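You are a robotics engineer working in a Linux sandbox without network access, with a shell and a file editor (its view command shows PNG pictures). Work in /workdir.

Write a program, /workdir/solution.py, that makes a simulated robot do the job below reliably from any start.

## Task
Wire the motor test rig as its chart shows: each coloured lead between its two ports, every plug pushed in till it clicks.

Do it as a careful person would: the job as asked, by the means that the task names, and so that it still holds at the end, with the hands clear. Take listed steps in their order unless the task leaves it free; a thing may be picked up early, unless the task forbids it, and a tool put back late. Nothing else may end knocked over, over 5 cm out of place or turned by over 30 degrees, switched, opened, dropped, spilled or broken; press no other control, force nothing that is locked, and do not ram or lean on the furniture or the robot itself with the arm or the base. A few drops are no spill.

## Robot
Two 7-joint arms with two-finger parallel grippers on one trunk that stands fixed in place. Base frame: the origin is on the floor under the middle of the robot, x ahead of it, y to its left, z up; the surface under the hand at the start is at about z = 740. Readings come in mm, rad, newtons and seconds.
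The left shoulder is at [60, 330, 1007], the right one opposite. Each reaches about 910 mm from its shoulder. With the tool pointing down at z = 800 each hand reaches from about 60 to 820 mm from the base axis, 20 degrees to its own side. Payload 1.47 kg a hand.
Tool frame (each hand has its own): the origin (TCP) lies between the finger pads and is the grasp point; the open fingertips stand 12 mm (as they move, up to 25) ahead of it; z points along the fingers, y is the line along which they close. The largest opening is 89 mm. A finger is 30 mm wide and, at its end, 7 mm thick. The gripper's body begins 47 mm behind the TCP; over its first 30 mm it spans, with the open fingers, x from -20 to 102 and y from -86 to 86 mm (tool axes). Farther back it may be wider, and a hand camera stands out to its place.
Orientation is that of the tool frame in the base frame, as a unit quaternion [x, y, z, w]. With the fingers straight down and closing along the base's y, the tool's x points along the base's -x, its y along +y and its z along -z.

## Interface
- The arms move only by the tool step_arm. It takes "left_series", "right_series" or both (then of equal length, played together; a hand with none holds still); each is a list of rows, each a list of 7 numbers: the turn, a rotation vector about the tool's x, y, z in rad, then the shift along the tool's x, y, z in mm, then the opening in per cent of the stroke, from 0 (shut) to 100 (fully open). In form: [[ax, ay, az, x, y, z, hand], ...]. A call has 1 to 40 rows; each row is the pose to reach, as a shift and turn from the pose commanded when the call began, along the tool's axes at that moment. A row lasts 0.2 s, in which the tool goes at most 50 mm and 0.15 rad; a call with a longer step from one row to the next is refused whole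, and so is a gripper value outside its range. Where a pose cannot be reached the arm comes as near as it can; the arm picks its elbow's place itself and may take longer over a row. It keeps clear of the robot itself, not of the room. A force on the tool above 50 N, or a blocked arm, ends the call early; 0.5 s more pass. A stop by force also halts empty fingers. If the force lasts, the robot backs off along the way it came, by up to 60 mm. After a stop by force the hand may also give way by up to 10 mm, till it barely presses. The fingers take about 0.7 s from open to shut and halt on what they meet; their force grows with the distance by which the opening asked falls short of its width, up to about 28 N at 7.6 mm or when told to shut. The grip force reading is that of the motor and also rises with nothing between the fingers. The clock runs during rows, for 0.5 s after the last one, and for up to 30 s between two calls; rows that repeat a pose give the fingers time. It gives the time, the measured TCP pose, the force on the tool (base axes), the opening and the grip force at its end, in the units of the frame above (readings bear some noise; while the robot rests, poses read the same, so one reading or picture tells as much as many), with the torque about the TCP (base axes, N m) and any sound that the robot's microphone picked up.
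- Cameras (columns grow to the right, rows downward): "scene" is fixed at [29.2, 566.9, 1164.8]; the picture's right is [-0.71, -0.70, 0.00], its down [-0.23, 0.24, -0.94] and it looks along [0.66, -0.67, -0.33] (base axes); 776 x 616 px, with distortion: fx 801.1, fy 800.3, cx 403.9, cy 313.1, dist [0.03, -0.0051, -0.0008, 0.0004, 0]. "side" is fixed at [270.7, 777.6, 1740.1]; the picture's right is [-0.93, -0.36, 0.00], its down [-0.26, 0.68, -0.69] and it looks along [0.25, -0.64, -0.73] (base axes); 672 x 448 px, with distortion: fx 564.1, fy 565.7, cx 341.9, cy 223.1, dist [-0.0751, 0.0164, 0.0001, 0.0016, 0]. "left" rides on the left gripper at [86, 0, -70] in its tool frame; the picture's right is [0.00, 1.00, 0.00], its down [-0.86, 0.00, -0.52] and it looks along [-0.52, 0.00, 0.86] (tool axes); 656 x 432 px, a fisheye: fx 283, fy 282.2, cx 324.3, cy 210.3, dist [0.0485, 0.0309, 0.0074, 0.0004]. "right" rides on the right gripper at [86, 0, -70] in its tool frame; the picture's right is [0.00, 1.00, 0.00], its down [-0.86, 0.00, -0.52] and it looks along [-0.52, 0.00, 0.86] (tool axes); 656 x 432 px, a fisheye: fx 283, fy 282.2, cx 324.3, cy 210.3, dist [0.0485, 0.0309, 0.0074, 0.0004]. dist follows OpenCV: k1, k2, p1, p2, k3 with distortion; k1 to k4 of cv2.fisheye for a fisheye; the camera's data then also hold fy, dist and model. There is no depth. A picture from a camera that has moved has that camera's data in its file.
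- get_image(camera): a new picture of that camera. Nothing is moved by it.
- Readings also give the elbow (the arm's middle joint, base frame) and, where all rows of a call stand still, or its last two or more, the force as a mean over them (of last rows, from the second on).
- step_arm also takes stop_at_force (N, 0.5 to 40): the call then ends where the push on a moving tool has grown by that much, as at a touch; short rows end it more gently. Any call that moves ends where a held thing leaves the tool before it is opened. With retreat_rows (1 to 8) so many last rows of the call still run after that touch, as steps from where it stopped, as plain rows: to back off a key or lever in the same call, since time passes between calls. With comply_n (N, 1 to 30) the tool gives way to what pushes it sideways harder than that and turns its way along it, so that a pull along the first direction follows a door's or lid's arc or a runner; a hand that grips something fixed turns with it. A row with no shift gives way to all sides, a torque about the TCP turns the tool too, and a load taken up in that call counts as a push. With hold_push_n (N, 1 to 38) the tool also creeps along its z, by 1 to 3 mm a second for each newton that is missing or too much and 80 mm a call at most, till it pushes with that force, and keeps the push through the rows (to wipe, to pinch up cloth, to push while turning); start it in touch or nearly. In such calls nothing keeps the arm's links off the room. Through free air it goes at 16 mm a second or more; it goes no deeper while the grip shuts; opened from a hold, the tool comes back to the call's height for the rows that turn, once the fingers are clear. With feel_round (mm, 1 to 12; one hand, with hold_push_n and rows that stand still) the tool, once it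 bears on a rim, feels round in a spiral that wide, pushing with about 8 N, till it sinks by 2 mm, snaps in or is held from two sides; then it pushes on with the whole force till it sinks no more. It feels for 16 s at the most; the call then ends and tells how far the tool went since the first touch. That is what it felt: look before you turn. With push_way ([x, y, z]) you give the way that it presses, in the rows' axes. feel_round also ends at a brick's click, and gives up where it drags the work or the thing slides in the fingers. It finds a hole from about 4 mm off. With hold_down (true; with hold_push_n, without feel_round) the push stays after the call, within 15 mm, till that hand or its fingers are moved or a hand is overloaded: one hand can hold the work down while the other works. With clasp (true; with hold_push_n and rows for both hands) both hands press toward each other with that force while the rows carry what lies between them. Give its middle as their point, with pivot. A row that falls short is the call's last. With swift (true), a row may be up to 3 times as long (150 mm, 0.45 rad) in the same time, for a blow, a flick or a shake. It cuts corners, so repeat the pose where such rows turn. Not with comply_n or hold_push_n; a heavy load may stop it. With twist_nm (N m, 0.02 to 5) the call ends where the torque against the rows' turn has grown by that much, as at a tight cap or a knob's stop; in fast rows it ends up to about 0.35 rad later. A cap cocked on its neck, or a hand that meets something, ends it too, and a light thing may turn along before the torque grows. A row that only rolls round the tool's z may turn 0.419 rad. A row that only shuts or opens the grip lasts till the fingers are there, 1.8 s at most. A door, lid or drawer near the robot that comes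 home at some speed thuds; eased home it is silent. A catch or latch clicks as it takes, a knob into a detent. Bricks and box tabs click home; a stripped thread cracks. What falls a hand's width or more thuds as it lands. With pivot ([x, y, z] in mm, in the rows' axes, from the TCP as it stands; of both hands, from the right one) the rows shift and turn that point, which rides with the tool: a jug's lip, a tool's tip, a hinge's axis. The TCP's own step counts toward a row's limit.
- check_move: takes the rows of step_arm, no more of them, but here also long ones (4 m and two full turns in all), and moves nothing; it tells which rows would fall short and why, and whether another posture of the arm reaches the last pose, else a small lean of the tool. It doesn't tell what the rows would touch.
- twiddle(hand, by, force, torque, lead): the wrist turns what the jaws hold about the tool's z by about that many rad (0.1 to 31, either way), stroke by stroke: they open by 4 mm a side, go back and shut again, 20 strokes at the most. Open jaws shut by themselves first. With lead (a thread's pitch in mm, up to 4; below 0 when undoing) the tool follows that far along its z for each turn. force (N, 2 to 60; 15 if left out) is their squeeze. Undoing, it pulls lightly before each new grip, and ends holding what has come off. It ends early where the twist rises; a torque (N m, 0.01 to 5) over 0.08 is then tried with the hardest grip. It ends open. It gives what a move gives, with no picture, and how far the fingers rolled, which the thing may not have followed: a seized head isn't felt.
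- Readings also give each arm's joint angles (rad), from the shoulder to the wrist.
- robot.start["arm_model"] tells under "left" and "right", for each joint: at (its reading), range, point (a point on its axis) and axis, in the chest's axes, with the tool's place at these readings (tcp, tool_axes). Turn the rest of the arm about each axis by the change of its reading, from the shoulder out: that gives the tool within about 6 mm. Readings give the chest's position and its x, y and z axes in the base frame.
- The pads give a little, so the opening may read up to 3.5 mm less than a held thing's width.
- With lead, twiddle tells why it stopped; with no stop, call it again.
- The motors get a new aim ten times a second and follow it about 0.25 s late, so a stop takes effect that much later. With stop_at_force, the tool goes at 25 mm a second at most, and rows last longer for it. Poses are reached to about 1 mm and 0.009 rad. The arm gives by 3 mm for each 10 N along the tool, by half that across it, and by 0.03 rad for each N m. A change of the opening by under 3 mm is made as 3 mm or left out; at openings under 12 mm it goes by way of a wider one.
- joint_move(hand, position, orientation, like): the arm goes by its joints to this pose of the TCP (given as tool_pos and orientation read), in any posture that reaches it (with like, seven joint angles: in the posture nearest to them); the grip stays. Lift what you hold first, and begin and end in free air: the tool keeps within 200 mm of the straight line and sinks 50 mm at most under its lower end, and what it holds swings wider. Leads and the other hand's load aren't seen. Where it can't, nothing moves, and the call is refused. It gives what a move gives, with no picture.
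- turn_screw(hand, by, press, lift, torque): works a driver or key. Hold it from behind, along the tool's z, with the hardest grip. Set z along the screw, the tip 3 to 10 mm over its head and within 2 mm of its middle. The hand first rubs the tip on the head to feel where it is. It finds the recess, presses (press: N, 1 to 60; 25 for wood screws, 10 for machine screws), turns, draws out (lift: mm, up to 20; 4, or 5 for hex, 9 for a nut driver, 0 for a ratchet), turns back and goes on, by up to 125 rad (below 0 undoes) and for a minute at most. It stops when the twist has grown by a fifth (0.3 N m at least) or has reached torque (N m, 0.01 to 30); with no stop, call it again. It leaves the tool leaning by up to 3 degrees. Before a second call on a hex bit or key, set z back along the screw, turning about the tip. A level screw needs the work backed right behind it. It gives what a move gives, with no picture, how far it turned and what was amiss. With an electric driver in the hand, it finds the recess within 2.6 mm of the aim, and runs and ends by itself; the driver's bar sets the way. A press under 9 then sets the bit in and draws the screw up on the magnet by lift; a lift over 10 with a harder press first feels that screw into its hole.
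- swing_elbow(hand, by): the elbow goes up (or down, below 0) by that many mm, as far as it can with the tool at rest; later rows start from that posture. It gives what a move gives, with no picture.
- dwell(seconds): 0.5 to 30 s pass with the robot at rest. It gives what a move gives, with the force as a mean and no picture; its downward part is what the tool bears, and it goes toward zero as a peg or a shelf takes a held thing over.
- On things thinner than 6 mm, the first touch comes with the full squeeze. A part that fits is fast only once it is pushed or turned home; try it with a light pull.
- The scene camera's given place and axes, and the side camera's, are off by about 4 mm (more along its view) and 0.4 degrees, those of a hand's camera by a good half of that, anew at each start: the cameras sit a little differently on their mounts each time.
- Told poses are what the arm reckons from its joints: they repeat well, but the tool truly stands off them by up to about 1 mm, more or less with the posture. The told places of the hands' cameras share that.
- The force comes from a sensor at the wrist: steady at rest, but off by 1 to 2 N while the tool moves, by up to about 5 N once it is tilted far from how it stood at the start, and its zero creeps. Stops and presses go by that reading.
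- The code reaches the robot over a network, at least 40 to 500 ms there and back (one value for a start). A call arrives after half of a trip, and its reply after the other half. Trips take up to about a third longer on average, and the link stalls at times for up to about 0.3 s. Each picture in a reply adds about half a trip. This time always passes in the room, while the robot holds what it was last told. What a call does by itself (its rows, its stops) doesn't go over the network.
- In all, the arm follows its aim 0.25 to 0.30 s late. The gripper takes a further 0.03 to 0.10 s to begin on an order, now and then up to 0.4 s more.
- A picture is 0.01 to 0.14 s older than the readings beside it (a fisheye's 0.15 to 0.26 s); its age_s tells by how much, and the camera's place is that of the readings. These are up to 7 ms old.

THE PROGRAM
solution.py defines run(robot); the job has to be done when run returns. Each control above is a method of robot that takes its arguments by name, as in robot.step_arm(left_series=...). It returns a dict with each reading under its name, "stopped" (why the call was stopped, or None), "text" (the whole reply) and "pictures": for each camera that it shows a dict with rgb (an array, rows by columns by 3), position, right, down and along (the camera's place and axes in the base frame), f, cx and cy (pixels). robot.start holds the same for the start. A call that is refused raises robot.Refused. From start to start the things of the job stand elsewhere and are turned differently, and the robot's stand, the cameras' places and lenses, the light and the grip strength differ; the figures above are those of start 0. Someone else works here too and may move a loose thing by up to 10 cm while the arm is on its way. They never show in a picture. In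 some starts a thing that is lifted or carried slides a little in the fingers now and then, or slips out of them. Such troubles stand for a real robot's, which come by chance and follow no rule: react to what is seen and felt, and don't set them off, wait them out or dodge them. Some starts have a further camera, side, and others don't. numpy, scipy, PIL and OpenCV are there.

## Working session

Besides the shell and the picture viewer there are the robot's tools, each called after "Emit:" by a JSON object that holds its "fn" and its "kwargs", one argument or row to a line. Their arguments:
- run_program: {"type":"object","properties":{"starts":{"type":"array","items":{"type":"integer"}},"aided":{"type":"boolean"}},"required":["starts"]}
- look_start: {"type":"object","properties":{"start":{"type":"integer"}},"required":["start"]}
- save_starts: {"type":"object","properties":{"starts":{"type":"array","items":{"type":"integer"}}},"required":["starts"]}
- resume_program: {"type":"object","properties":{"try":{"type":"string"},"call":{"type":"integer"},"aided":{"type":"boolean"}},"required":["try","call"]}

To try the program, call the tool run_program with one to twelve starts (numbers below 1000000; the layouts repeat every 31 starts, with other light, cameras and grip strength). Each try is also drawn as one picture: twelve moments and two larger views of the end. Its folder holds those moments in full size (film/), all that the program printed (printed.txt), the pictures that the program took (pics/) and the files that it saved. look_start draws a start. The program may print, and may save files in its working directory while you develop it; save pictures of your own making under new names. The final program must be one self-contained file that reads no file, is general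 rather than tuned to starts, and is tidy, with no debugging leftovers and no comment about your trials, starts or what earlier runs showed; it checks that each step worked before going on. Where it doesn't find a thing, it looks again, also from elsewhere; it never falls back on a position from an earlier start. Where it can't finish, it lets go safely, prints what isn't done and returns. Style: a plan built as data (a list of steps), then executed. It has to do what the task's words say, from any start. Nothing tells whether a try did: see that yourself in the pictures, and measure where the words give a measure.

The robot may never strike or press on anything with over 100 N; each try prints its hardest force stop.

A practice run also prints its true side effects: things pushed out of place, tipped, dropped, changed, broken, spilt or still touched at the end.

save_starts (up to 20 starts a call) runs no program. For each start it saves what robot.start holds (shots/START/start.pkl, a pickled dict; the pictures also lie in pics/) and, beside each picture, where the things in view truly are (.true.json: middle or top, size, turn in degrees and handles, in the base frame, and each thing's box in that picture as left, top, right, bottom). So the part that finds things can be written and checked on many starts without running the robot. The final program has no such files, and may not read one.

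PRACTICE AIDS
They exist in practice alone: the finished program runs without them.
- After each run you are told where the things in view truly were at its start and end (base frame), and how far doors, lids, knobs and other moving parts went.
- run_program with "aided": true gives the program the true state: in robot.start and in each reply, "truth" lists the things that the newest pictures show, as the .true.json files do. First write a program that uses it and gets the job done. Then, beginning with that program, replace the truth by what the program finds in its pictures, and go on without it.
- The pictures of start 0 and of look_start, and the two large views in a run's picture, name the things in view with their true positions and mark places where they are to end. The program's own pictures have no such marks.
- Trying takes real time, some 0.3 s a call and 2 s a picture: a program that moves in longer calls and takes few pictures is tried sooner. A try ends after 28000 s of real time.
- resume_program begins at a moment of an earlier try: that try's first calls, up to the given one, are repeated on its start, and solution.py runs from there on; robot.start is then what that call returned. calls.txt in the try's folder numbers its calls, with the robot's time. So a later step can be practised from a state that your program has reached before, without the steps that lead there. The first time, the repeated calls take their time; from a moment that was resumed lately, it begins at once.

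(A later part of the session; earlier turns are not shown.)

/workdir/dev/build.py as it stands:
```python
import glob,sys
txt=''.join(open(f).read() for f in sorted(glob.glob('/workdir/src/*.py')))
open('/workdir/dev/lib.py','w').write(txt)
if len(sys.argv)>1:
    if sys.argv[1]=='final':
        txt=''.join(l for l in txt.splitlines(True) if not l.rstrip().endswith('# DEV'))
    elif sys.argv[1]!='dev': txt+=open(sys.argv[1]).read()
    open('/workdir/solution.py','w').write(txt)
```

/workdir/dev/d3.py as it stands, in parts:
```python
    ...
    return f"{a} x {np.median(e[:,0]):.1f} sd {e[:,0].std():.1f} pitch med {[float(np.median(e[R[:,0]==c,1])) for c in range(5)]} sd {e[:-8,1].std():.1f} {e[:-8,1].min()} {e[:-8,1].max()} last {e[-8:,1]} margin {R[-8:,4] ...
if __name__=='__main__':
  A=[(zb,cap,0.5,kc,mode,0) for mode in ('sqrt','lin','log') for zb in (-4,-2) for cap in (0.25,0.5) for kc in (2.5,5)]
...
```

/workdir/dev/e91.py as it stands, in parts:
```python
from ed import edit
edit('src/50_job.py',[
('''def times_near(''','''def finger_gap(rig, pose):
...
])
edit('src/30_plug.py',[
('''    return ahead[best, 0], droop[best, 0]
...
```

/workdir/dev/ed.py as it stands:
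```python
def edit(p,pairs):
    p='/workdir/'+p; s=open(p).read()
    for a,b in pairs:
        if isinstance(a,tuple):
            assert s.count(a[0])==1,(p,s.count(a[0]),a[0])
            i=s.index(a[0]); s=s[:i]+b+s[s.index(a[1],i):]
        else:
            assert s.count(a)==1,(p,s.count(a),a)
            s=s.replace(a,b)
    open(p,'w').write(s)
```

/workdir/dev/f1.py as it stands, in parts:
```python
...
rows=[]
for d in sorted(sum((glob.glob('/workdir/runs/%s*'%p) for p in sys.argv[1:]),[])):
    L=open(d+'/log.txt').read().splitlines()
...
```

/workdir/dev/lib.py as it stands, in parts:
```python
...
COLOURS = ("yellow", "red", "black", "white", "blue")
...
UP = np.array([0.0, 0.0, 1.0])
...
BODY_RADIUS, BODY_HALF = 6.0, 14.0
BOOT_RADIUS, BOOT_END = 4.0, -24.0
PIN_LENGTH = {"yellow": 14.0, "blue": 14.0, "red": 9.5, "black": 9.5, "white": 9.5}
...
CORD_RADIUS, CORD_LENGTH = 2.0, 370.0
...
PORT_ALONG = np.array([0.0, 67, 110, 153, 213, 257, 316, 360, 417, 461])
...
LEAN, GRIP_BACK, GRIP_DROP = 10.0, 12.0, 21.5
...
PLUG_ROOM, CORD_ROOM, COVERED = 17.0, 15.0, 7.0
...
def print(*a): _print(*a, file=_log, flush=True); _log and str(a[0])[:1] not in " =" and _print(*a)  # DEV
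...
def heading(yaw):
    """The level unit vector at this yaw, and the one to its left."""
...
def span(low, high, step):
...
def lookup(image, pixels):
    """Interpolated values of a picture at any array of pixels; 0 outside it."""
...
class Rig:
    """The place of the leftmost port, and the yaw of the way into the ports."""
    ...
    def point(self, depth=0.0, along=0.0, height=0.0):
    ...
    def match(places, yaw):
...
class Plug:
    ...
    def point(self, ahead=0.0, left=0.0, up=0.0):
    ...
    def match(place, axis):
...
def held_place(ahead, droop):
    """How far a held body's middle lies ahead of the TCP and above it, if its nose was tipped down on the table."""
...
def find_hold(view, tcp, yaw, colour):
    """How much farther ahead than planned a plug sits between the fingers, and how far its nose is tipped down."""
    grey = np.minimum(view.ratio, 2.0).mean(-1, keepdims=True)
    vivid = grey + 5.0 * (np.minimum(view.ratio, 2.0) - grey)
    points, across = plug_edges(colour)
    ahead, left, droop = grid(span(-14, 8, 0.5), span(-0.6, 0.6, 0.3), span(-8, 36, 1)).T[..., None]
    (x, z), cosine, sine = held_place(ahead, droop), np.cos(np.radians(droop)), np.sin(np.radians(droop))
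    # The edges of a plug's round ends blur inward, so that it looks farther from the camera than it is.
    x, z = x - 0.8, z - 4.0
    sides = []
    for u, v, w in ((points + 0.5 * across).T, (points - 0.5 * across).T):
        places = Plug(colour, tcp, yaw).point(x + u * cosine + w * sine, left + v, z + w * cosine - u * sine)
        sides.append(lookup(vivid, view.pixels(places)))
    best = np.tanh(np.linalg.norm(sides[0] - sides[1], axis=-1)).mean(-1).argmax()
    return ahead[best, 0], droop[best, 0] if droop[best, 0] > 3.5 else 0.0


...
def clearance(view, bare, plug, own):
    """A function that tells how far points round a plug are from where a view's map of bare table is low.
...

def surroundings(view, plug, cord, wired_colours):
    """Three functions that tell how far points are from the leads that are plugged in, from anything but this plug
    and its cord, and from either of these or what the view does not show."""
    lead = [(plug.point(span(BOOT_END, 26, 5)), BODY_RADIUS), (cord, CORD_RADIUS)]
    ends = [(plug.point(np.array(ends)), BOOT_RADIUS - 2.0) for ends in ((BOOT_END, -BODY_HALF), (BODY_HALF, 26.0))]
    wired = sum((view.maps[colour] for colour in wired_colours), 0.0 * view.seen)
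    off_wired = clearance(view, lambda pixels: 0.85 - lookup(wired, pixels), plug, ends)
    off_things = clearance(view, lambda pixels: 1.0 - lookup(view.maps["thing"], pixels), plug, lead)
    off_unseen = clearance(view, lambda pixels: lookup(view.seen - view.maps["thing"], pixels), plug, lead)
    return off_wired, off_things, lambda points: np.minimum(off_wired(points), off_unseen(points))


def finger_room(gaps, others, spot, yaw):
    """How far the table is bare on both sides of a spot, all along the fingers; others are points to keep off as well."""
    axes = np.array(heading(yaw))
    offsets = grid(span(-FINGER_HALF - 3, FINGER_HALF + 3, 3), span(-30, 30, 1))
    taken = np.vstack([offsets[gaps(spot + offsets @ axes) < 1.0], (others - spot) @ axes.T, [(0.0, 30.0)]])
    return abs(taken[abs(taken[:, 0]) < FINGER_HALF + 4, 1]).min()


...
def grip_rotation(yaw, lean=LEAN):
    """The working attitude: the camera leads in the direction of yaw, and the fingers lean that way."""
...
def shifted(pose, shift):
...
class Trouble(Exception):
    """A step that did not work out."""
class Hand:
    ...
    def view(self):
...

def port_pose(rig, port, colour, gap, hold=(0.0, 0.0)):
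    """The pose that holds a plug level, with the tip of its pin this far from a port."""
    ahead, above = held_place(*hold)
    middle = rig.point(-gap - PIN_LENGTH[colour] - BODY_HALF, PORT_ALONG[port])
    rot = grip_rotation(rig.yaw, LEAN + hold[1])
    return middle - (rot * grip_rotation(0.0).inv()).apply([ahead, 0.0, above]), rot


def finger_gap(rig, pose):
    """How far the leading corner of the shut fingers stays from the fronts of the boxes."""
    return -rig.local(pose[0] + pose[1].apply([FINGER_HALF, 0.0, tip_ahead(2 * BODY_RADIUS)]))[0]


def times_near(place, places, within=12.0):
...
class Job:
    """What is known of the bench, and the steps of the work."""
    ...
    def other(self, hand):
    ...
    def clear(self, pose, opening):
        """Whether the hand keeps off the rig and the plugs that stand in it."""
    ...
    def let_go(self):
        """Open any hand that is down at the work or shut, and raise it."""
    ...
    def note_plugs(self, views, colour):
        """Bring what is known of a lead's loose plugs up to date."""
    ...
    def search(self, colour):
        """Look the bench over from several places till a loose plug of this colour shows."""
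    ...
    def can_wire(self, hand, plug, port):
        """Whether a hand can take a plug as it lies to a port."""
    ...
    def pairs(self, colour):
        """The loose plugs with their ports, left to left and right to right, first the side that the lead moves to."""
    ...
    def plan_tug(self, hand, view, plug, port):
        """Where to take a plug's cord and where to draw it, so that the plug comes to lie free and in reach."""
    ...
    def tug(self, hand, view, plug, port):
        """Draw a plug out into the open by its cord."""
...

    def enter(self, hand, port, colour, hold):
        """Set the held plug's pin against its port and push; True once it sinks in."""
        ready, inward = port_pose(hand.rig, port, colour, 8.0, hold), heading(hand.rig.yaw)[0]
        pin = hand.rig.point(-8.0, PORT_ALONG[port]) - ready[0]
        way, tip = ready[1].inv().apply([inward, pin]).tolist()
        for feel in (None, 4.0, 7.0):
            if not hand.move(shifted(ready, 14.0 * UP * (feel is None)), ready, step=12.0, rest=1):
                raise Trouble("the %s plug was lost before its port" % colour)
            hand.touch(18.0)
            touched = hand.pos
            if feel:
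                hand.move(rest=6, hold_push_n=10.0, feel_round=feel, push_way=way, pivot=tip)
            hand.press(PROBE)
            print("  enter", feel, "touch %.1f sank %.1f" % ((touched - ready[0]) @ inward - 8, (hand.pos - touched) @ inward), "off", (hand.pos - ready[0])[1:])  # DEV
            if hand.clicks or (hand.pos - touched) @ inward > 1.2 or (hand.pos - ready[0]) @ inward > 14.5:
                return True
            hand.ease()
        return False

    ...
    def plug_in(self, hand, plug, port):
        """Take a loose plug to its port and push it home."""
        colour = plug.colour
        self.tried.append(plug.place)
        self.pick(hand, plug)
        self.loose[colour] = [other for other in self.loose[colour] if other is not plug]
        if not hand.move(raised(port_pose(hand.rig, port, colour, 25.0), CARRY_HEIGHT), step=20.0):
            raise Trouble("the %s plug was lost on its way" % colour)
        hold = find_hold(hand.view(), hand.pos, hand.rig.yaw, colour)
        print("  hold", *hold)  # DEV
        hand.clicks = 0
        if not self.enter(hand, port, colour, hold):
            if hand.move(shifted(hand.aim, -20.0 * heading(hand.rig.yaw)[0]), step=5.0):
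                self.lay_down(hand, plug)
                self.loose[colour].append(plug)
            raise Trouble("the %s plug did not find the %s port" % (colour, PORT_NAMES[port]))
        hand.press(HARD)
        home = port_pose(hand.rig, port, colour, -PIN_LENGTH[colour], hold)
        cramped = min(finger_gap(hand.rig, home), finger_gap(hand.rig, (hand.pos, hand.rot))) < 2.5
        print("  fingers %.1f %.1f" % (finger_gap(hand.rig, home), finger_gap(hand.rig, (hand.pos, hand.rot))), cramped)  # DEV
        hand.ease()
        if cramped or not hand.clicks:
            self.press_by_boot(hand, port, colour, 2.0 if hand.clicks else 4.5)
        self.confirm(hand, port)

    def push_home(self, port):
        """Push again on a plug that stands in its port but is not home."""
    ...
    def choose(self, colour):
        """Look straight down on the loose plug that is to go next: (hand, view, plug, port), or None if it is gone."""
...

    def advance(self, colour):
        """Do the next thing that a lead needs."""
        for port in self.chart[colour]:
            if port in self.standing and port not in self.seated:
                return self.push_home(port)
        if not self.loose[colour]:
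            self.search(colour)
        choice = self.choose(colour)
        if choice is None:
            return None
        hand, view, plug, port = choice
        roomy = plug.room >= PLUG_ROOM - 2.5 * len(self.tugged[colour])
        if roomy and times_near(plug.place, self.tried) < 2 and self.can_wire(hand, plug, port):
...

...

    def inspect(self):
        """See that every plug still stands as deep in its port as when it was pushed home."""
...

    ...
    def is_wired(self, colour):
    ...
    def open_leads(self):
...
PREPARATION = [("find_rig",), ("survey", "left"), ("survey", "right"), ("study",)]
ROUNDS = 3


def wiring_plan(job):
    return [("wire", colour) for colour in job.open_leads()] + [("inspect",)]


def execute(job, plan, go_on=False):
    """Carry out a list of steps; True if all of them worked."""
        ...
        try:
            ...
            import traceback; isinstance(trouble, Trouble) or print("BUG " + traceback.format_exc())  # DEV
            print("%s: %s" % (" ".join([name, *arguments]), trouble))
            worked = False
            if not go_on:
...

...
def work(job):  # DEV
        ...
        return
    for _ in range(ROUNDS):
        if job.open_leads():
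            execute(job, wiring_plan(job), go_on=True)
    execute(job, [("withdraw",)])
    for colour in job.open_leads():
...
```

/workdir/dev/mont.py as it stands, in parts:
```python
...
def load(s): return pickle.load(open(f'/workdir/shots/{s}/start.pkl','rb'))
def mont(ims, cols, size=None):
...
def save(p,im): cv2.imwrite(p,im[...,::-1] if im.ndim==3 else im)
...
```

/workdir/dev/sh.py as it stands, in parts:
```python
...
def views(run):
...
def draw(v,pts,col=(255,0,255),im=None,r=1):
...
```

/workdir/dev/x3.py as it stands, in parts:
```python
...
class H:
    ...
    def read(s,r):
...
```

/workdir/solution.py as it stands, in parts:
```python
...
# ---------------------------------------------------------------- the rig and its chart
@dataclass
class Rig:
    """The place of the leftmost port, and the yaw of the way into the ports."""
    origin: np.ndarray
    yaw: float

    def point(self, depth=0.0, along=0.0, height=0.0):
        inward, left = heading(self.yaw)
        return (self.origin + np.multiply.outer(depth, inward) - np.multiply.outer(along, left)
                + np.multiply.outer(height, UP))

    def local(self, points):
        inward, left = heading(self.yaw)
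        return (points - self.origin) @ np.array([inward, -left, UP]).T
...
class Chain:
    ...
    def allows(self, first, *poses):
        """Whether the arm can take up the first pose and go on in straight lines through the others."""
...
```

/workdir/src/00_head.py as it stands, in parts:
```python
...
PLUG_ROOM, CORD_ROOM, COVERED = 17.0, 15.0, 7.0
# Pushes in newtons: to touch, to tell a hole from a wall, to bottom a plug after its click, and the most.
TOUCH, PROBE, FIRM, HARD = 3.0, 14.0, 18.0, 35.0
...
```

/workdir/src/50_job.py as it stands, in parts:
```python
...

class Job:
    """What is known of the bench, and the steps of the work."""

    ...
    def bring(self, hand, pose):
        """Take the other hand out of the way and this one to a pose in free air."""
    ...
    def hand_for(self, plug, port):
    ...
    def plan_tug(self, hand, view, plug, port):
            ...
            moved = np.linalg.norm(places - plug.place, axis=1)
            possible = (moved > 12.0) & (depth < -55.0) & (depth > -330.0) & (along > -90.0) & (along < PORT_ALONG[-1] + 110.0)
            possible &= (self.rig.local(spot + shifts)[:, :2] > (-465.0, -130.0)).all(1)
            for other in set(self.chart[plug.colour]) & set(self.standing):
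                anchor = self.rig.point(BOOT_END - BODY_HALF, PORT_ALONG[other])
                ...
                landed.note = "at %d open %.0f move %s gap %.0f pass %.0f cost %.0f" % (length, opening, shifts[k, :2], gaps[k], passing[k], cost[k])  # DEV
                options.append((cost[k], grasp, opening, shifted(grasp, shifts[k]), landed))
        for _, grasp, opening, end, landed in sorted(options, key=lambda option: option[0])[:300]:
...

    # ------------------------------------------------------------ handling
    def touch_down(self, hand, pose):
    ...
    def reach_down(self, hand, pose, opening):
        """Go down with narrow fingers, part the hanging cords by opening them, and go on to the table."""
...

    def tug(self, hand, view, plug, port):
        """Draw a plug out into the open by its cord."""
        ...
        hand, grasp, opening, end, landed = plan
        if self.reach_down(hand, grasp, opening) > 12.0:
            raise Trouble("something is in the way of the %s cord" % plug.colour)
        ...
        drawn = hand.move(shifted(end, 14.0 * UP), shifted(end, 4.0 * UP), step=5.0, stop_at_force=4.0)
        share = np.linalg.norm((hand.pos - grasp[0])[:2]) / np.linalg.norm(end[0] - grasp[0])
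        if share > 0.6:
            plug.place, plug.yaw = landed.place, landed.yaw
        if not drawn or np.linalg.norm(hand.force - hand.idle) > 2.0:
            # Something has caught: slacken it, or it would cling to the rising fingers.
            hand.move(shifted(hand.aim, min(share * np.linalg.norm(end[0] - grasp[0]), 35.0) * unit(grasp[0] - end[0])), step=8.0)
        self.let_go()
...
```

View /workdir/view/s.png

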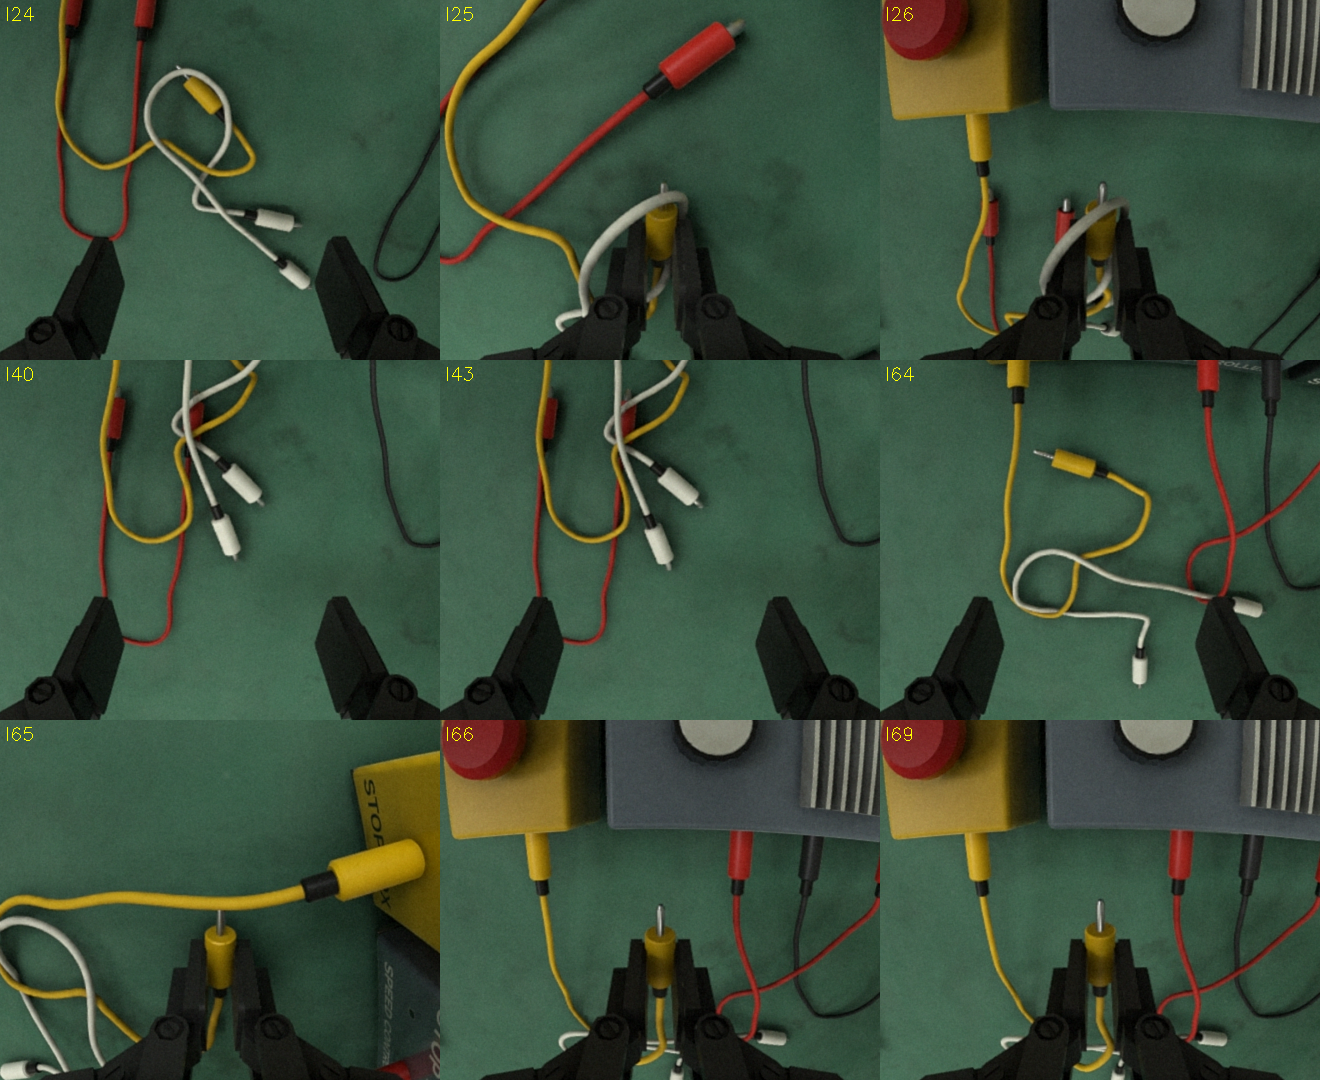

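```bash
cd /workdir/dev; cat d6.py; cat c1.py; cat sh.py; grep -H "harm.*True" ../runs/029_*/log.txt ../runs/030_start34/log.txt ../runs/023*/log.txt | sed 's/.*runs.//; s/log.txt: *harm//' | awk '{a[$1]=a[$1]" "$2">"$3} END{for(k in a) print k, a[k]}'
```

```text
from sh import *
from builtins import print
import time
D=pickle.load(open('inhand.pkl','rb'))
R=[]
for o in D:
    cam=HandCamera.__new__(HandCamera); cam.axes,cam.told,cam.place=o['cam']; cam.lens=Lens(o['pic'])
    colour=o['t']['name'].split()[0]; v=View(cam,o['pic'])
    ta=picture_axes(o['pic']).T@o['cam'][0]; yaw=np.degrees(np.arctan2(ta[1,0],ta[0,0]))
    t=time.time(); a,d=find_hold(v,o['pic']['tool_pos'],yaw,colour); t=time.time()-t
    tr=o['rel']@heading(yaw)[0]-GRIP_BACK-(2.25 if PIN_LENGTH[colour]>10 else 0)
    R.append((COLOURS.index(colour),a,d,tr,90-o['t']['tilt']))
R=np.array(R); print(t)
for c in range(5):
    r=R[R[:,0]==c]; e=np.c_[r[:,1]-r[:,3],r[:,2]-r[:,4]]; print(COLOURS[c],len(r),e.mean(0),e.std(0),e.min(0),e.max(0))
print(R[(R[:,2]>3)|(R[:,4]>3)|(abs(R[:,2]-R[:,4])>3)])
# offline check of tug plans on logged views
from sh import *
import sys,time,lib
lib.print=print
class Rb: pass
def job_for(s,y0,standing):
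    rb=Rb(); rb.start=load(s); lib.print=lambda *a:None
    j=Job(rb); j.rig=j.left.rig=j.right.rig=Rig(np.array([705,y0,778.]),0.); j.right.chain.wall=y0-695
    j.chart={'yellow':(0,1),'red':(2,4),'black':(3,6),'white':(5,9),'blue':(7,8)}
    j.standing={p:c for c in j.chart for p in j.chart[c] if p in standing}
    lib.print=print
    return j
ims=[]
ALL=set(range(10))
for run,s,y0,sh,col,st,pick in (('017_start19',19,205,'l25','red',ALL-{2,4},(666,221)),('017_start9',9,155,'l15','red',ALL-{2,4},(646,144)),('017_start2',2,205,'r33','white',ALL-{2,4,9},(644,-85)),('009_start19',19,205,'l19','red',ALL-{2,4},(666,221)),('009_start19',19,205,'l25','red',ALL-{2,4},(596,173)),('009_start2',2,205,'l17','red',ALL-{2,4},(635,195)),('009_start2',2,205,'l19','red',ALL-{2,4},(593,199)),
   ('009_start17',17,205,'l13','red',ALL-{2,4,3,6},(661,196)),('009_start21',21,205,'r25','white',ALL-{2,4,5},(597,85)),('009_start19',19,205,'r25','white',ALL-{2,4,5},(684,10)),('009_start25',25,205,'r5','black',{0,1},(548,-113)),('009_start9',9,155,'r40','white',ALL-{2,4,5},(627,-21))):
    j=job_for(s,y0,st); v=views(run)[sh[0]=='r'][int(sh[1:])]; hand=j.hands[sh[0]=='r']
    j.note_plugs([v],col); plug,port=min(j.pairs(col),key=lambda p:np.linalg.norm(p[0].place[:2]-pick))
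    t=time.time(); plan=j.plan_tug(hand,v,plug,port); print('t',time.time()-t)
    im=draw(v,trace_cord([v],plug,230.))
    if plan:
        _,g,o,e,l=plan
        im=draw(v,np.linspace(np.r_[g[0][:2],742],np.r_[e[0][:2],742],30),(0,255,255),im); im=draw(v,[np.r_[g[0][:2],742]],(0,255,255),im,4); im=draw(v,l.point(span(-24,24,3)),(255,255,255),im,2)
    ims.append(im[20:400,118:538])
save('/workdir/view/s.png',mont(ims,3))
import sys; sys.path.insert(0,'/workdir/dev')
from lib import *
from mont import *
import geo
np.set_printoptions(precision=2,suppress=True,linewidth=170)
def views(run):
    f=f'/workdir/runs/{run}/shots.pkl'
    D=pickle.load(open(f,'rb')); out={}
    for side,(axes,told,place,shots) in D.items():
        cam=HandCamera.__new__(HandCamera); cam.axes,cam.told,cam.place=axes,told,place
        if shots: cam.lens=Lens(shots[0][0])
        for pic,w,_ in shots:
            if 'tool_pos' not in pic:
                ta=picture_axes(pic).T@axes; nom=np.array([86.,0,-70])
                pic['tool_pos']=pic['position']-ta@nom-(told-nom)*(-1,1,-1); pic['opening']=w
        out[side]=Lazy(cam,shots)
    return out['left'],out['right']
class Lazy:
    def __init__(s,cam,shots): s.cam,s.shots=cam,shots
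    def __len__(s): return len(s.shots)
    def __getitem__(s,k):
        if isinstance(k,slice): return [s[i] for i in range(*k.indices(len(s)))]
        v=View(s.cam,s.shots[k][0]); v.truth=s.shots[k][2]; v.width=s.shots[k][1]; return v
def draw(v,pts,col=(255,0,255),im=None,r=1):
    im=v.rgb.astype(np.uint8).copy() if im is None else im
    for p in v.pixels(np.asarray(pts)): cv2.circle(im,(int(round(p[0])),int(round(p[1]))),r,col,-1)
    return im
023_start19/  black>blue
029_start247/  yellow>white white>yellow
029_start182/  black>white white>black
023_start9/  white>black
029_start260/  black>white white>black
029_start62/  white>black
029_start107/  yellow>red red>yellow black>blue blue>black
029_start383/  red>yellow
029_start141/  black>white
029_start363/  black>white white>black
023_start2/  white>black
029_start215/  yellow>white
023_start21/  yellow>white white>yellow
```

```bash
cd /workdir/dev; cat > e92.py <<'EOF'
from ed import edit
edit('src/30_plug.py',[
('''    return ahead[best, 0], droop[best, 0] if droop[best, 0] > 3.5 else 0.0
''','''    print("  raw", ahead[best, 0], droop[best, 0])  # DEV
    return ahead[best, 0], 0.0 if -5.5 < droop[best, 0] < 3.5 else droop[best, 0]
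'''),
('span(-8, 36, 1)).T[..., None]','span(-24, 36, 1)).T[..., None]'),
])
EOF
python e92.py; python build.py; cat > f2.py <<'EOF'
from sh import *
import lib,glob,sys
from builtins import print
raw=[]; lib.print=lambda *a: raw.append(a[1:])
R=[]
for d in sorted(sum((glob.glob('/workdir/runs/%s*'%p) for p in sys.argv[1:]),[])):
    run=d.split('/')[-1]
    for S,n in zip(views(run),'lr'):
        for k,(p,w,T) in enumerate(S.shots):
            if w<15 and p['tool_pos'][2]>825:
                if isinstance(T,dict): T=T['things']
                ts=[t for t in T if t['name'].endswith(' plug') and t['centre'][2]>800]
                if not ts: continue
                t=min(ts,key=lambda t:np.linalg.norm(np.array(t['centre'])-p['tool_pos'])); colour=t['name'].split()[0]
                find_hold(S[k],p['tool_pos'],0.0,colour); a,dr=raw[-1]
                tr=t['centre'][0]-p['tool_pos'][0]-GRIP_BACK-(2.25 if PIN_LENGTH[colour]>10 else 0)
                R.append((COLOURS.index(colour),a,dr,tr,90-t['tilt'],t['centre'][2]-p['tool_pos'][2]))
                if abs(dr)>3 or abs(90-t['tilt'])>3 or abs(a-tr)>2: print(run,n+str(k),colour,np.array(R[-1][1:]))
R=np.array(R)
for c in range(5):
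    r=R[R[:,0]==c]; e=np.c_[r[:,1]-r[:,3],r[:,2]-r[:,4]]; print(COLOURS[c],len(r),e.mean(0),e.std(0),e.min(0),e.max(0))
EOF
python f2.py 029 030
```

```text
029_start107 r7 black [ -1.   -4.   -3.5   0.  -21.7]
029_start141 r19 white [  0.5  -4.   -1.6   0.  -22.8]
029_start182 r23 white [ -0.5   5.   -1.2   5.  -20.2]
029_start247 r33 white [ -5.   30.   -5.4  35.  -12. ]
029_start260 l23 red [ -2.5  18.   -3.1  18.  -17.5]
029_start260 r31 white [  0.    4.   -0.6   5.  -20.8]
029_start304 l25 red [ -1.    4.   -1.8   5.  -21.1]
029_start326 r33 black [ -0.5  -4.   -1.8  -1.  -20.6]
029_start363 r7 black [ -0.5  -4.   -0.7  -1.  -20.9]
029_start363 r27 white [ -1.    5.   -0.9   6.  -19.1]
029_start383 r29 white [ -1.5   5.   -1.7   5.  -20.2]
029_start404 r11 black [  0.5  -3.   -1.7   0.  -21.1]
029_start404 r29 white [  0.   -2.   -2.3   0.  -22.4]
030_start247 l26 yellow [  3.5  -24.     1.25 -22.   -17.9 ]
030_start247 l59 red [  0.    8.   -0.8   9.  -19.1]
030_start247 l66 yellow [ -1.   -13.    -1.85 -13.   -17.9 ]
030_start247 l69 yellow [  0.5  -12.    -0.95 -11.   -19.2 ]
030_start247 r46 white [ -1.5   7.   -1.6   8.  -19.6]
030_start34 l24 red [ -0.5   4.   -1.    4.  -20. ]
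yellow 31 [ 0.75 -0.03] [0.56 0.74] [-0.25 -2.  ] [2.25 1.  ]
red 28 [ 0.66 -0.32] [0.42 0.66] [-0.2 -1. ] [1.5 1. ]
black 28 [ 0.94 -1.71] [0.69 1.25] [-0.9 -4. ] [2.5 1. ]
white 28 [ 0.9  -0.54] [0.58 1.38] [-0.1 -5. ] [2.3 1. ]
blue 28 [0.98 0.21] [0.46 0.56] [-0.15 -1.  ] [1.95 1.  ]
```

```bash
cd /workdir/dev; cp lib.py lib_old.py; cat > e93.py <<'EOF'
from ed import edit
edit('src/50_job.py',[
(('def port_pose(','def finger_gap'),'''def port_pose(rig, port, colour, gap, hold=(0.0, 0.0), lean=LEAN):
    """The pose that holds the tip of a plug's pin this far from a port."""
    ahead, above = held_place(*hold)
    reach, droop = BODY_HALF + PIN_LENGTH[colour], np.radians(hold[1])
    tip = ahead + reach * np.cos(droop), 0.0, above - reach * np.sin(droop)
    rot = grip_rotation(rig.yaw, lean)
    return rig.point(-gap, PORT_ALONG[port]) - (rot * grip_rotation(0.0).inv()).apply(tip), rot


'''),
('''    def enter(self, hand, port, colour, hold):
        """Set the held plug's pin against its port and push; True once it sinks in."""
        ready, inward = port_pose(hand.rig, port, colour, 8.0, hold), heading(hand.rig.yaw)[0]
''','''    def line_up(self, hand, port, colour):
        """See how a plug is held; the pose that would hold it home in a port, as level as the rig leaves room for."""
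        hold = find_hold(hand.view(), hand.pos, hand.rig.yaw, colour)
        print("  hold", *hold)  # DEV
        for lean in itertools.count(LEAN + hold[1], 2.0):
            home = port_pose(hand.rig, port, colour, -PIN_LENGTH[colour], hold, lean)
            if lean >= LEAN or self.clear(shifted(home, -3.0 * UP), 2 * BODY_RADIUS):
                return home

    def enter(self, hand, port, colour, home):
        """Set the held plug's pin against its port and push; True once it sinks in."""
        inward = heading(hand.rig.yaw)[0]
        ready = shifted(home, -(PIN_LENGTH[colour] + 8.0) * inward)
'''),
('''        hold = find_hold(hand.view(), hand.pos, hand.rig.yaw, colour)
        print("  hold", *hold)  # DEV
        hand.clicks = 0
        if not self.enter(hand, port, colour, hold):
''','''        home, hand.clicks = self.line_up(hand, port, colour), 0
        if not self.enter(hand, port, colour, home):
'''),
('''        home = port_pose(hand.rig, port, colour, -PIN_LENGTH[colour], hold)
        cramped''','''        cramped'''),
(('    def advance(self, colour):','    def inspect('),'''    def advance(self, colour, patience):
        """Do the next thing that a lead needs; False if that is another tug and there have been enough of them."""
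        unseated = [port for port in self.chart[colour] if port in self.standing and port not in self.seated]
        if unseated:
            self.push_home(unseated[0])
            return True
        if not self.loose[colour]:
            self.search(colour)
        choice = self.choose(colour)
        if choice is None:
            return True
        (hand, view, plug, port), tugs = choice, len(self.tugged[colour])
        roomy = plug.room >= PLUG_ROOM - 2.5 * min(tugs, patience - 1)
        if roomy and times_near(plug.place, self.tried) < 2 and self.can_wire(hand, plug, port):
            self.plug_in(hand, plug, port)
        elif tugs < patience:
            self.tug(hand, view, plug, port)
        else:
            return False
        return True

    def wire(self, colour, patience):
        """Plug in both ends of a lead, unless a plug does not come free with so many tugs."""
        self.let_go()
        mishaps = 0
        for _ in range(24):
            try:
                if self.is_wired(colour) or mishaps > 4 or not self.advance(colour, patience):
                    break
            except Trouble as trouble:
                print("Trying again:", trouble)
                mishaps += 1
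                self.let_go()
        if not self.is_wired(colour):
            raise Trouble("the %s lead is not in yet" % colour)

'''),
('''ROUNDS = 3


def wiring_plan(job):
    return [("wire", colour) for colour in job.open_leads()] + [("inspect",)]
''','''# For each round, the tugs that a plug gets before its lead is put off for the others.
PATIENCE = (3, 6, 9, 13, 17, 21)


def wiring_plan(job, patience):
    return [("wire", colour, patience) for colour in job.open_leads()] + [("inspect",)]
'''),
('''            print("%s: %s" % (" ".join([name, *arguments]), trouble))
''','''            print("%s: %s" % (name, trouble))
'''),
('''    for _ in range(ROUNDS):
        if job.open_leads():
            execute(job, wiring_plan(job), go_on=True)
''','''    for patience in PATIENCE:
        if job.open_leads():
            execute(job, wiring_plan(job, patience), go_on=True)
'''),
])
edit('src/35_cord.py',[
(('def surroundings(','def finger_room'),'''def surroundings(view, plug, cord, wired_colours):
    """Three functions that tell how far points are from the leads that are plugged in, from anything but this plug
    and its cord, and from anything that the fingers must not take along with the cord or that the view does not show."""
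    lead = [(plug.point(span(BOOT_END, 26, 5)), BODY_RADIUS), (cord, CORD_RADIUS)]
    ends = [(plug.point(np.array(ends)), BOOT_RADIUS - 2.0) for ends in ((BOOT_END, -BODY_HALF), (BODY_HALF, 26.0))]

    def off_colours(colours):
        shown = sum((view.maps[colour] for colour in colours), 0.0 * view.seen)
        return clearance(view, lambda pixels: 0.85 - lookup(shown, pixels), plug, ends)

    off_things = clearance(view, lambda pixels: 1.0 - lookup(view.maps["thing"], pixels), plug, lead)
    off_unseen = clearance(view, lambda pixels: lookup(view.seen - view.maps["thing"], pixels), plug, lead)
    off_others = off_colours(set(COLOURS) - {plug.colour})
    return off_colours(wired_colours), off_things, lambda points: np.minimum(off_others(points), off_unseen(points))


'''),
])
EOF
python e93.py; python build.py; cat > f3.py <<'EOF'
# replay logged tugs with the old and the new planner
from sh import *
import sys,re,glob,lib,lib_old,copy
from builtins import print
class Rb: pass
CH={'yellow':(0,1),'red':(2,4),'black':(3,6),'white':(5,9),'blue':(7,8)}
def cases(pats):
    for d in sorted(sum((glob.glob('/workdir/runs/%s*'%p) for p in pats),[])):
        run=d.split('/')[-1]; L=open(d+'/log.txt').read().splitlines(); standing=set(); tugs={c:0 for c in CH}
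        y0=[float(re.search(r'\] \[\s*([\d.]+) +([\d.]+)',l).group(2)) for l in L if l.startswith('  holes')][0]
        for l in L:
            if l.startswith('  port') and float(re.search(r'gap (\S+)',l).group(1))<3 and abs(float(l.split()[-1]))<4:
                if int(l.split()[1]) not in standing: tugs[l.split()[2]]=0
                standing.add(int(l.split()[1]))
            if l.startswith('  next'): nx=l
            if l.startswith('  tug'):
                m=re.search(r'next (\w+) plug at \((-?\d+), (-?\d+).* ([lr]\d+) port',nx)
                yield run,int(run.split('start')[1]),y0,m.group(4),m.group(1),set(standing),(int(m.group(2)),int(m.group(3))),tugs[m.group(1)],l
                tugs[m.group(1)]+=1
def plan(M,run,s,y0,sh,col,st,pick,tugs,v):
    notes=[]; M.print=lambda *a:notes.append(a)
    rb=Rb(); rb.start=load(s%31)
    j=M.Job(rb); j.rig=j.left.rig=j.right.rig=M.Rig(np.array([705.5,y0,778.]),0.); j.right.chain.wall=y0-695
    j.chart=CH; j.standing={p:c for c in CH for p in CH[c] if p in st}; j.tugged[col]=[np.zeros(3)]*tugs
    hand=j.hands[sh[0]=='r']; j.note_plugs([v],col)
    if not j.pairs(col): return None,'none',None
    plug,port=min(j.pairs(col),key=lambda p:np.linalg.norm(p[0].place[:2]-pick))
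    p=j.plan_tug(hand,v,plug,port) or j.plan_tug(j.other(hand),v,plug,port)
    return p,(notes[-1][1] if p else 'no plan'),plug
def paint(v,p,im,col):
    if p:
        _,g,o,e,l=p
        im=draw(v,np.linspace(np.r_[g[0][:2],742],np.r_[e[0][:2],742],30),col,im); im=draw(v,[np.r_[g[0][:2],742]],col,im,4); im=draw(v,l.point(span(-24,24,3)),col,im,2)
    return im
if __name__=='__main__':
    ims=[]; n=0
    for run,s,y0,sh,col,st,pick,tugs,l in cases(sys.argv[1:]):
        v=views(run)[sh[0]=='r'][int(sh[1:])]; n+=1
        a,na,plug=plan(lib_old,run,s,y0,sh,col,st,pick,tugs,v); b,nb,_=plan(lib,run,s,y0,sh,col,st,pick,tugs,v)
        if na.split('cost')[0]!=nb.split('cost')[0]:
            print(len(ims),run,sh,col,'|',na,'|',nb)
            im=paint(v,b,paint(v,a,v.rgb.astype(np.uint8).copy(),(255,0,255)),(0,255,255))[20:400,118:538].copy()
            cv2.putText(im,str(len(ims)),(5,20),0,0.6,(255,255,0),1); ims.append(im)
    print(n,'tugs')
    for k in range(0,len(ims),9): save('/workdir/view/s%d.png'%(k//9),mont(ims[k:k+9],3))
EOF
time python f3.py 029 030
```

```text
0 029_start141 l16 red | at 136 open 24 move [-210.   20.] gap 35 pass 40 cost 147 | at 8 open 13 move [-10. -20.] gap 30 pass 14 cost 212
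1 029_start247 l9 yellow | at 48 open 21 move [-110.  -20.] gap 25 pass 40 cost 59 | at 48 open 14 move [-110.  -20.] gap 25 pass 40 cost 838
2 030_start247 l9 yellow | at 40 open 21 move [-100.  -10.] gap 30 pass 40 cost -16 | at 48 open 13 move [-100.  -10.] gap 28 pass 40 cost 767
3 030_start247 l10 yellow | at 16 open 20 move [50.  0.] gap 30 pass 40 cost -65 | at 104 open 21 move [-20. 110.] gap 35 pass 40 cost 76
4 030_start247 l11 yellow | at 40 open 21 move [-30. 100.] gap 28 pass 40 cost 60 | at 120 open 14 move [-30. 130.] gap 33 pass 40 cost 639
5 030_start247 l14 yellow | at 16 open 15 move [-90. -30.] gap 28 pass 40 cost -6 | at 32 open 13 move [-80. -50.] gap 29 pass 40 cost 779
6 030_start247 l16 yellow | at 16 open 20 move [-90.  10.] gap 30 pass 40 cost -24 | at 8 open 14 move [-100.   10.] gap 27 pass 40 cost 873
63 tugs
real	0m52.895s
user	1m20.880s
sys	0m0.879s
```

View /workdir/view/s0.png

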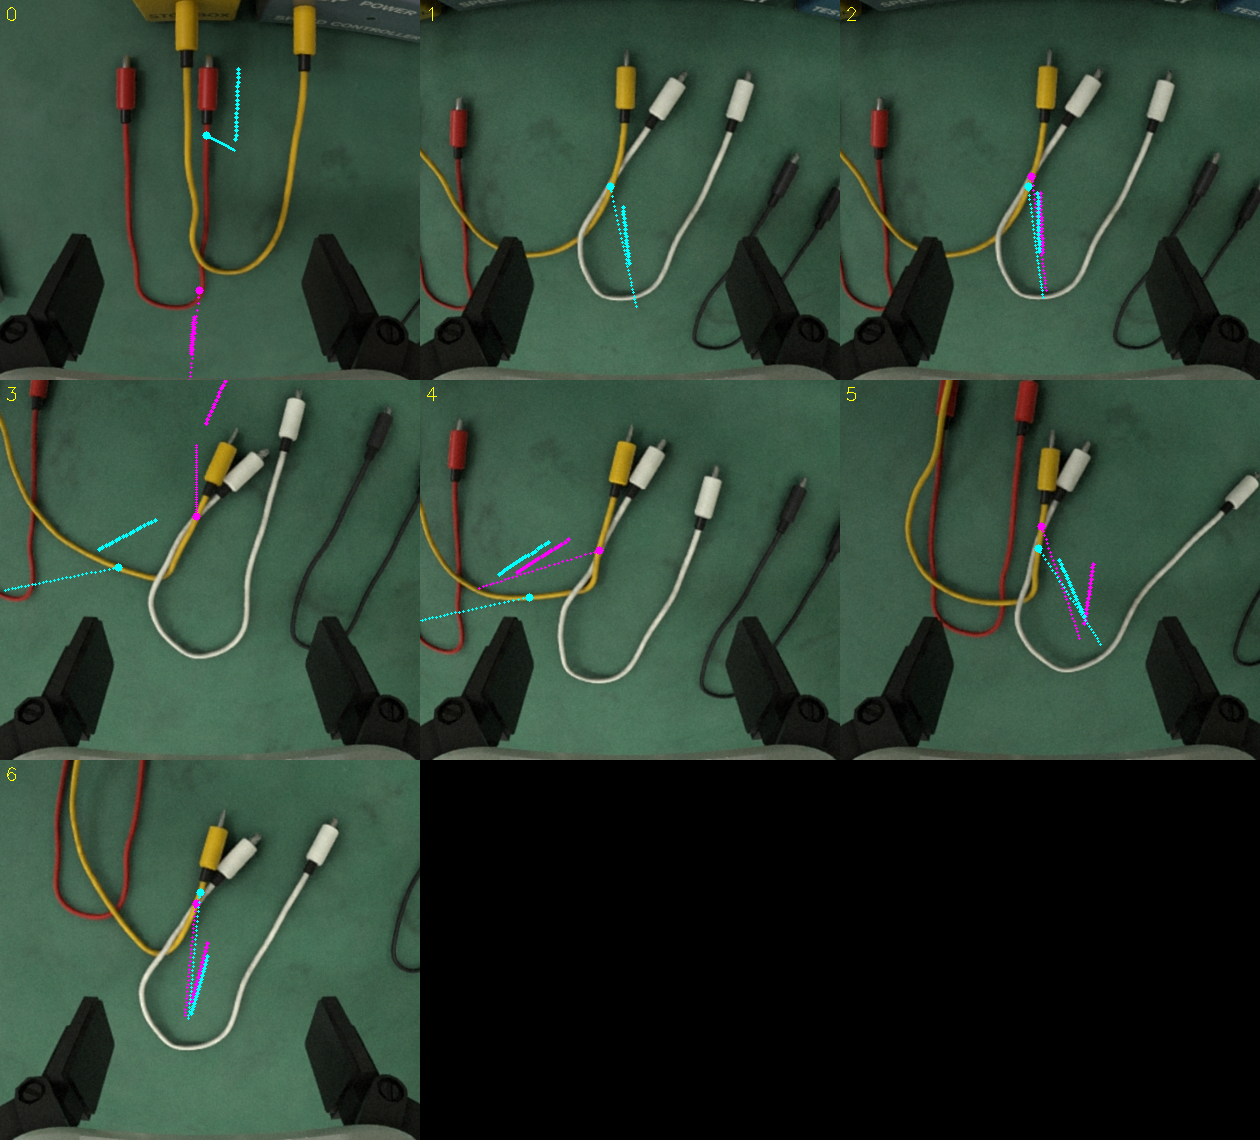

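```bash
cd /workdir/dev; cat > f4.py <<'EOF'
import re,glob,sys
R=[]
for d in sorted(sum((glob.glob('/workdir/runs/%s*'%p) for p in sys.argv[1:]),[])):
    L=[l for l in open(d+'/log.txt').read().splitlines() if re.match('  tug|  hold|Trying|==',l)]
    for i,l in enumerate(L):
        if l.startswith('  tug'):
            n=L[i+1]
            R.append((int(re.search(r'cost (-?\d+)',l).group(1)),'ok' if n.startswith('  hold') else 'again' if n.startswith('  tug') else 'put' if n.startswith('==') else n[14:45],d.split('/')[-1]))
R.sort()
print(' '.join('%d%s'%(c,{'ok':'+','again':'-'}.get(o,'!')) for c,o,_ in R))
EOF
python f4.py 023 024 029 030
```

```text
-92+ -89! -87+ -84+ -76+ -75! -74! -73! -72+ -69+ -66+ -65- -62+ -61+ -58+ -58! -54! -37! -26+ -24! -23- -23! -15- -7+ -6! -4+ 1! 6+ 7+ 11+ 12+ 14+ 24+ 32+ 34- 37- 43+ 43+ 44+ 45- 47+ 48+ 53+ 54! 55- 60! 66- 77- 99! 122+ 146+ 153- 153+ 200! 245! 323! 332+ 350- 390! 452! 454+ 469! 501! 520- 525+ 534- 561- 603- 757+ 798! 808! 1090! 1218! 1318! 1429! 1534! 1539!
```

```bash
cd /workdir/dev; cat > e94.py <<'EOF'
from ed import edit
edit('src/50_job.py',[
('''class Job:
''','''@dataclass
class Tug:
    """A way to draw a plug by its cord; the cost grows with the way and with all that may hinder it."""
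    cost: float
    hand: Hand
    grasp: tuple
    opening: float
    end: tuple
    landed: Plug


class Job:
'''),
('''            possible = (moved > 12.0) & (depth < -55.0) & (depth > -330.0) & (along > -90.0) & (along < PORT_ALONG[-1] + 110.0)
            possible &= (self.rig.local(spot + shifts)[:, :2] > (-465.0, -130.0)).all(1)
''','''            possible = (depth < -55.0) & (depth > -330.0) & (along > -90.0) & (along < PORT_ALONG[-1] + 110.0)
            possible &= (moved > 12.0) & (self.rig.local(spot + shifts)[:, :2] > (-465.0, -130.0)).all(1)
'''),
(('''                options.append((cost[k], grasp''','''    # ------------------------------------------------------------ handling'''),
'''                options.append(Tug(cost[k], hand, grasp, opening, shifted(grasp, shifts[k]), landed))
        for tug in sorted(options, key=lambda tug: tug.cost)[:300]:
            if self.clear(tug.end, 20.0) and self.hand_for(tug.landed, port) and hand.chain.allows(tug.grasp, tug.end):
                print("  plan", tug.landed.note, "to", tug.landed)  # DEV
                return tug
        return None

    def find_tug(self, hand, view, plug, port):
        """The best tug for a plug, or None. If a view shows no easy one, the cord is seen again from farther back."""
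        tugs, farther = [], hand.above(plug.point(-15.0) - (60.0, 0.0, 0.0))
        for again in (False, True):
            if again and hand.chain.allows(farther) and all(tug is None or tug.cost > EASY_TUG for tug in tugs):
                self.bring(hand, farther)
                view = hand.view()
            elif again:
                break
            tugs.append(self.plan_tug(hand, view, plug, port) or self.plan_tug(self.other(hand), view, plug, port))
        return min(filter(None, tugs), key=lambda tug: tug.cost, default=None)

'''),
(('''    def tug(self, hand, view, plug, port):''','''        if self.reach_down(hand, grasp, opening) > 12.0:'''),
'''    def draw_out(self, plug, tug):
        """Draw a plug out into the open by its cord."""
        self.tugged[plug.colour].append(tug.grasp[0] if tug else plug.place)
        if tug is None:
            self.tried.clear()
            raise Trouble("there is no way to draw the %s free" % plug)
        print("  tug", tug.landed.note, "to", tug.landed)  # DEV
        hand, grasp, end = tug.hand, tug.grasp, tug.end
'''),
('self.reach_down(hand, grasp, opening) > 12.0','self.reach_down(hand, grasp, tug.opening) > 12.0'),
('''        share = np.linalg.norm((hand.pos - grasp[0])[:2]) / np.linalg.norm(end[0] - grasp[0])
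        if share > 0.6:
            plug.place, plug.yaw = landed.place, landed.yaw
''','''        way = np.linalg.norm((hand.pos - grasp[0])[:2])
        if way > 0.6 * np.linalg.norm(end[0] - grasp[0]):
            plug.place, plug.yaw = tug.landed.place, tug.landed.yaw
'''),
('''min(share * np.linalg.norm(end[0] - grasp[0]), 35.0)''','min(way, 35.0)'),
(('    def advance(self, colour, patience):','    def wire('),'''    def advance(self, colour, patience):
        """Do the next thing that a lead needs; False if that is a tug beyond this patience."""
        unseated = [port for port in self.chart[colour] if port in self.standing and port not in self.seated]
        if unseated:
            self.push_home(unseated[0])
            return True
        if not self.loose[colour]:
            self.search(colour)
        choice = self.choose(colour)
        if choice is None:
            return True
        (hand, view, plug, port), tugs = choice, len(self.tugged[colour])
        roomy = plug.room >= PLUG_ROOM - 2.5 * min(tugs, patience - 1)
        if roomy and times_near(plug.place, self.tried) < 2 and self.can_wire(hand, plug, port):
            self.plug_in(hand, plug, port)
            return True
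        if tugs >= patience:
            return False
        tug = self.find_tug(hand, view, plug, port)
        if tug and tug.cost > 0.6 * EASY_TUG * patience:
            return False
        self.draw_out(plug, tug)
        return True

'''),
('''        """Plug in both ends of a lead, unless a plug does not come free with so many tugs."""''',
 '''        """Plug in both ends of a lead, unless that takes more tugs, or harder ones, than this patience allows."""'''),
])
edit('src/00_head.py',[
('''# Pushes in newtons''','''# The cost up to which a tug on a cord counts as easy.
EASY_TUG = 250.0
# Pushes in newtons''')])
EOF
python e94.py; python build.py dev; grep -n "def find_tug" -A14 ../solution.py
```

```text
1177:    def find_tug(self, hand, view, plug, port):
1178-        """The best tug for a plug, or None. If a view shows no easy one, the cord is seen again from farther back."""
1179-        tugs, farther = [], hand.above(plug.point(-15.0) - (60.0, 0.0, 0.0))
1180-        for again in (False, True):
1181-            if again and hand.chain.allows(farther) and all(tug is None or tug.cost > EASY_TUG for tug in tugs):
1182-                self.bring(hand, farther)
1183-                view = hand.view()
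1184-            elif again:
1185-                break
1186-            tugs.append(self.plan_tug(hand, view, plug, port) or self.plan_tug(self.other(hand), view, plug, port))
1187-        return min(filter(None, tugs), key=lambda tug: tug.cost, default=None)
1188-
1189-    # ------------------------------------------------------------ handling
1190-    def touch_down(self, hand, pose):
1191-        """Lower the fingertips from just above the plugs onto the table; how far above it they stop."""
```

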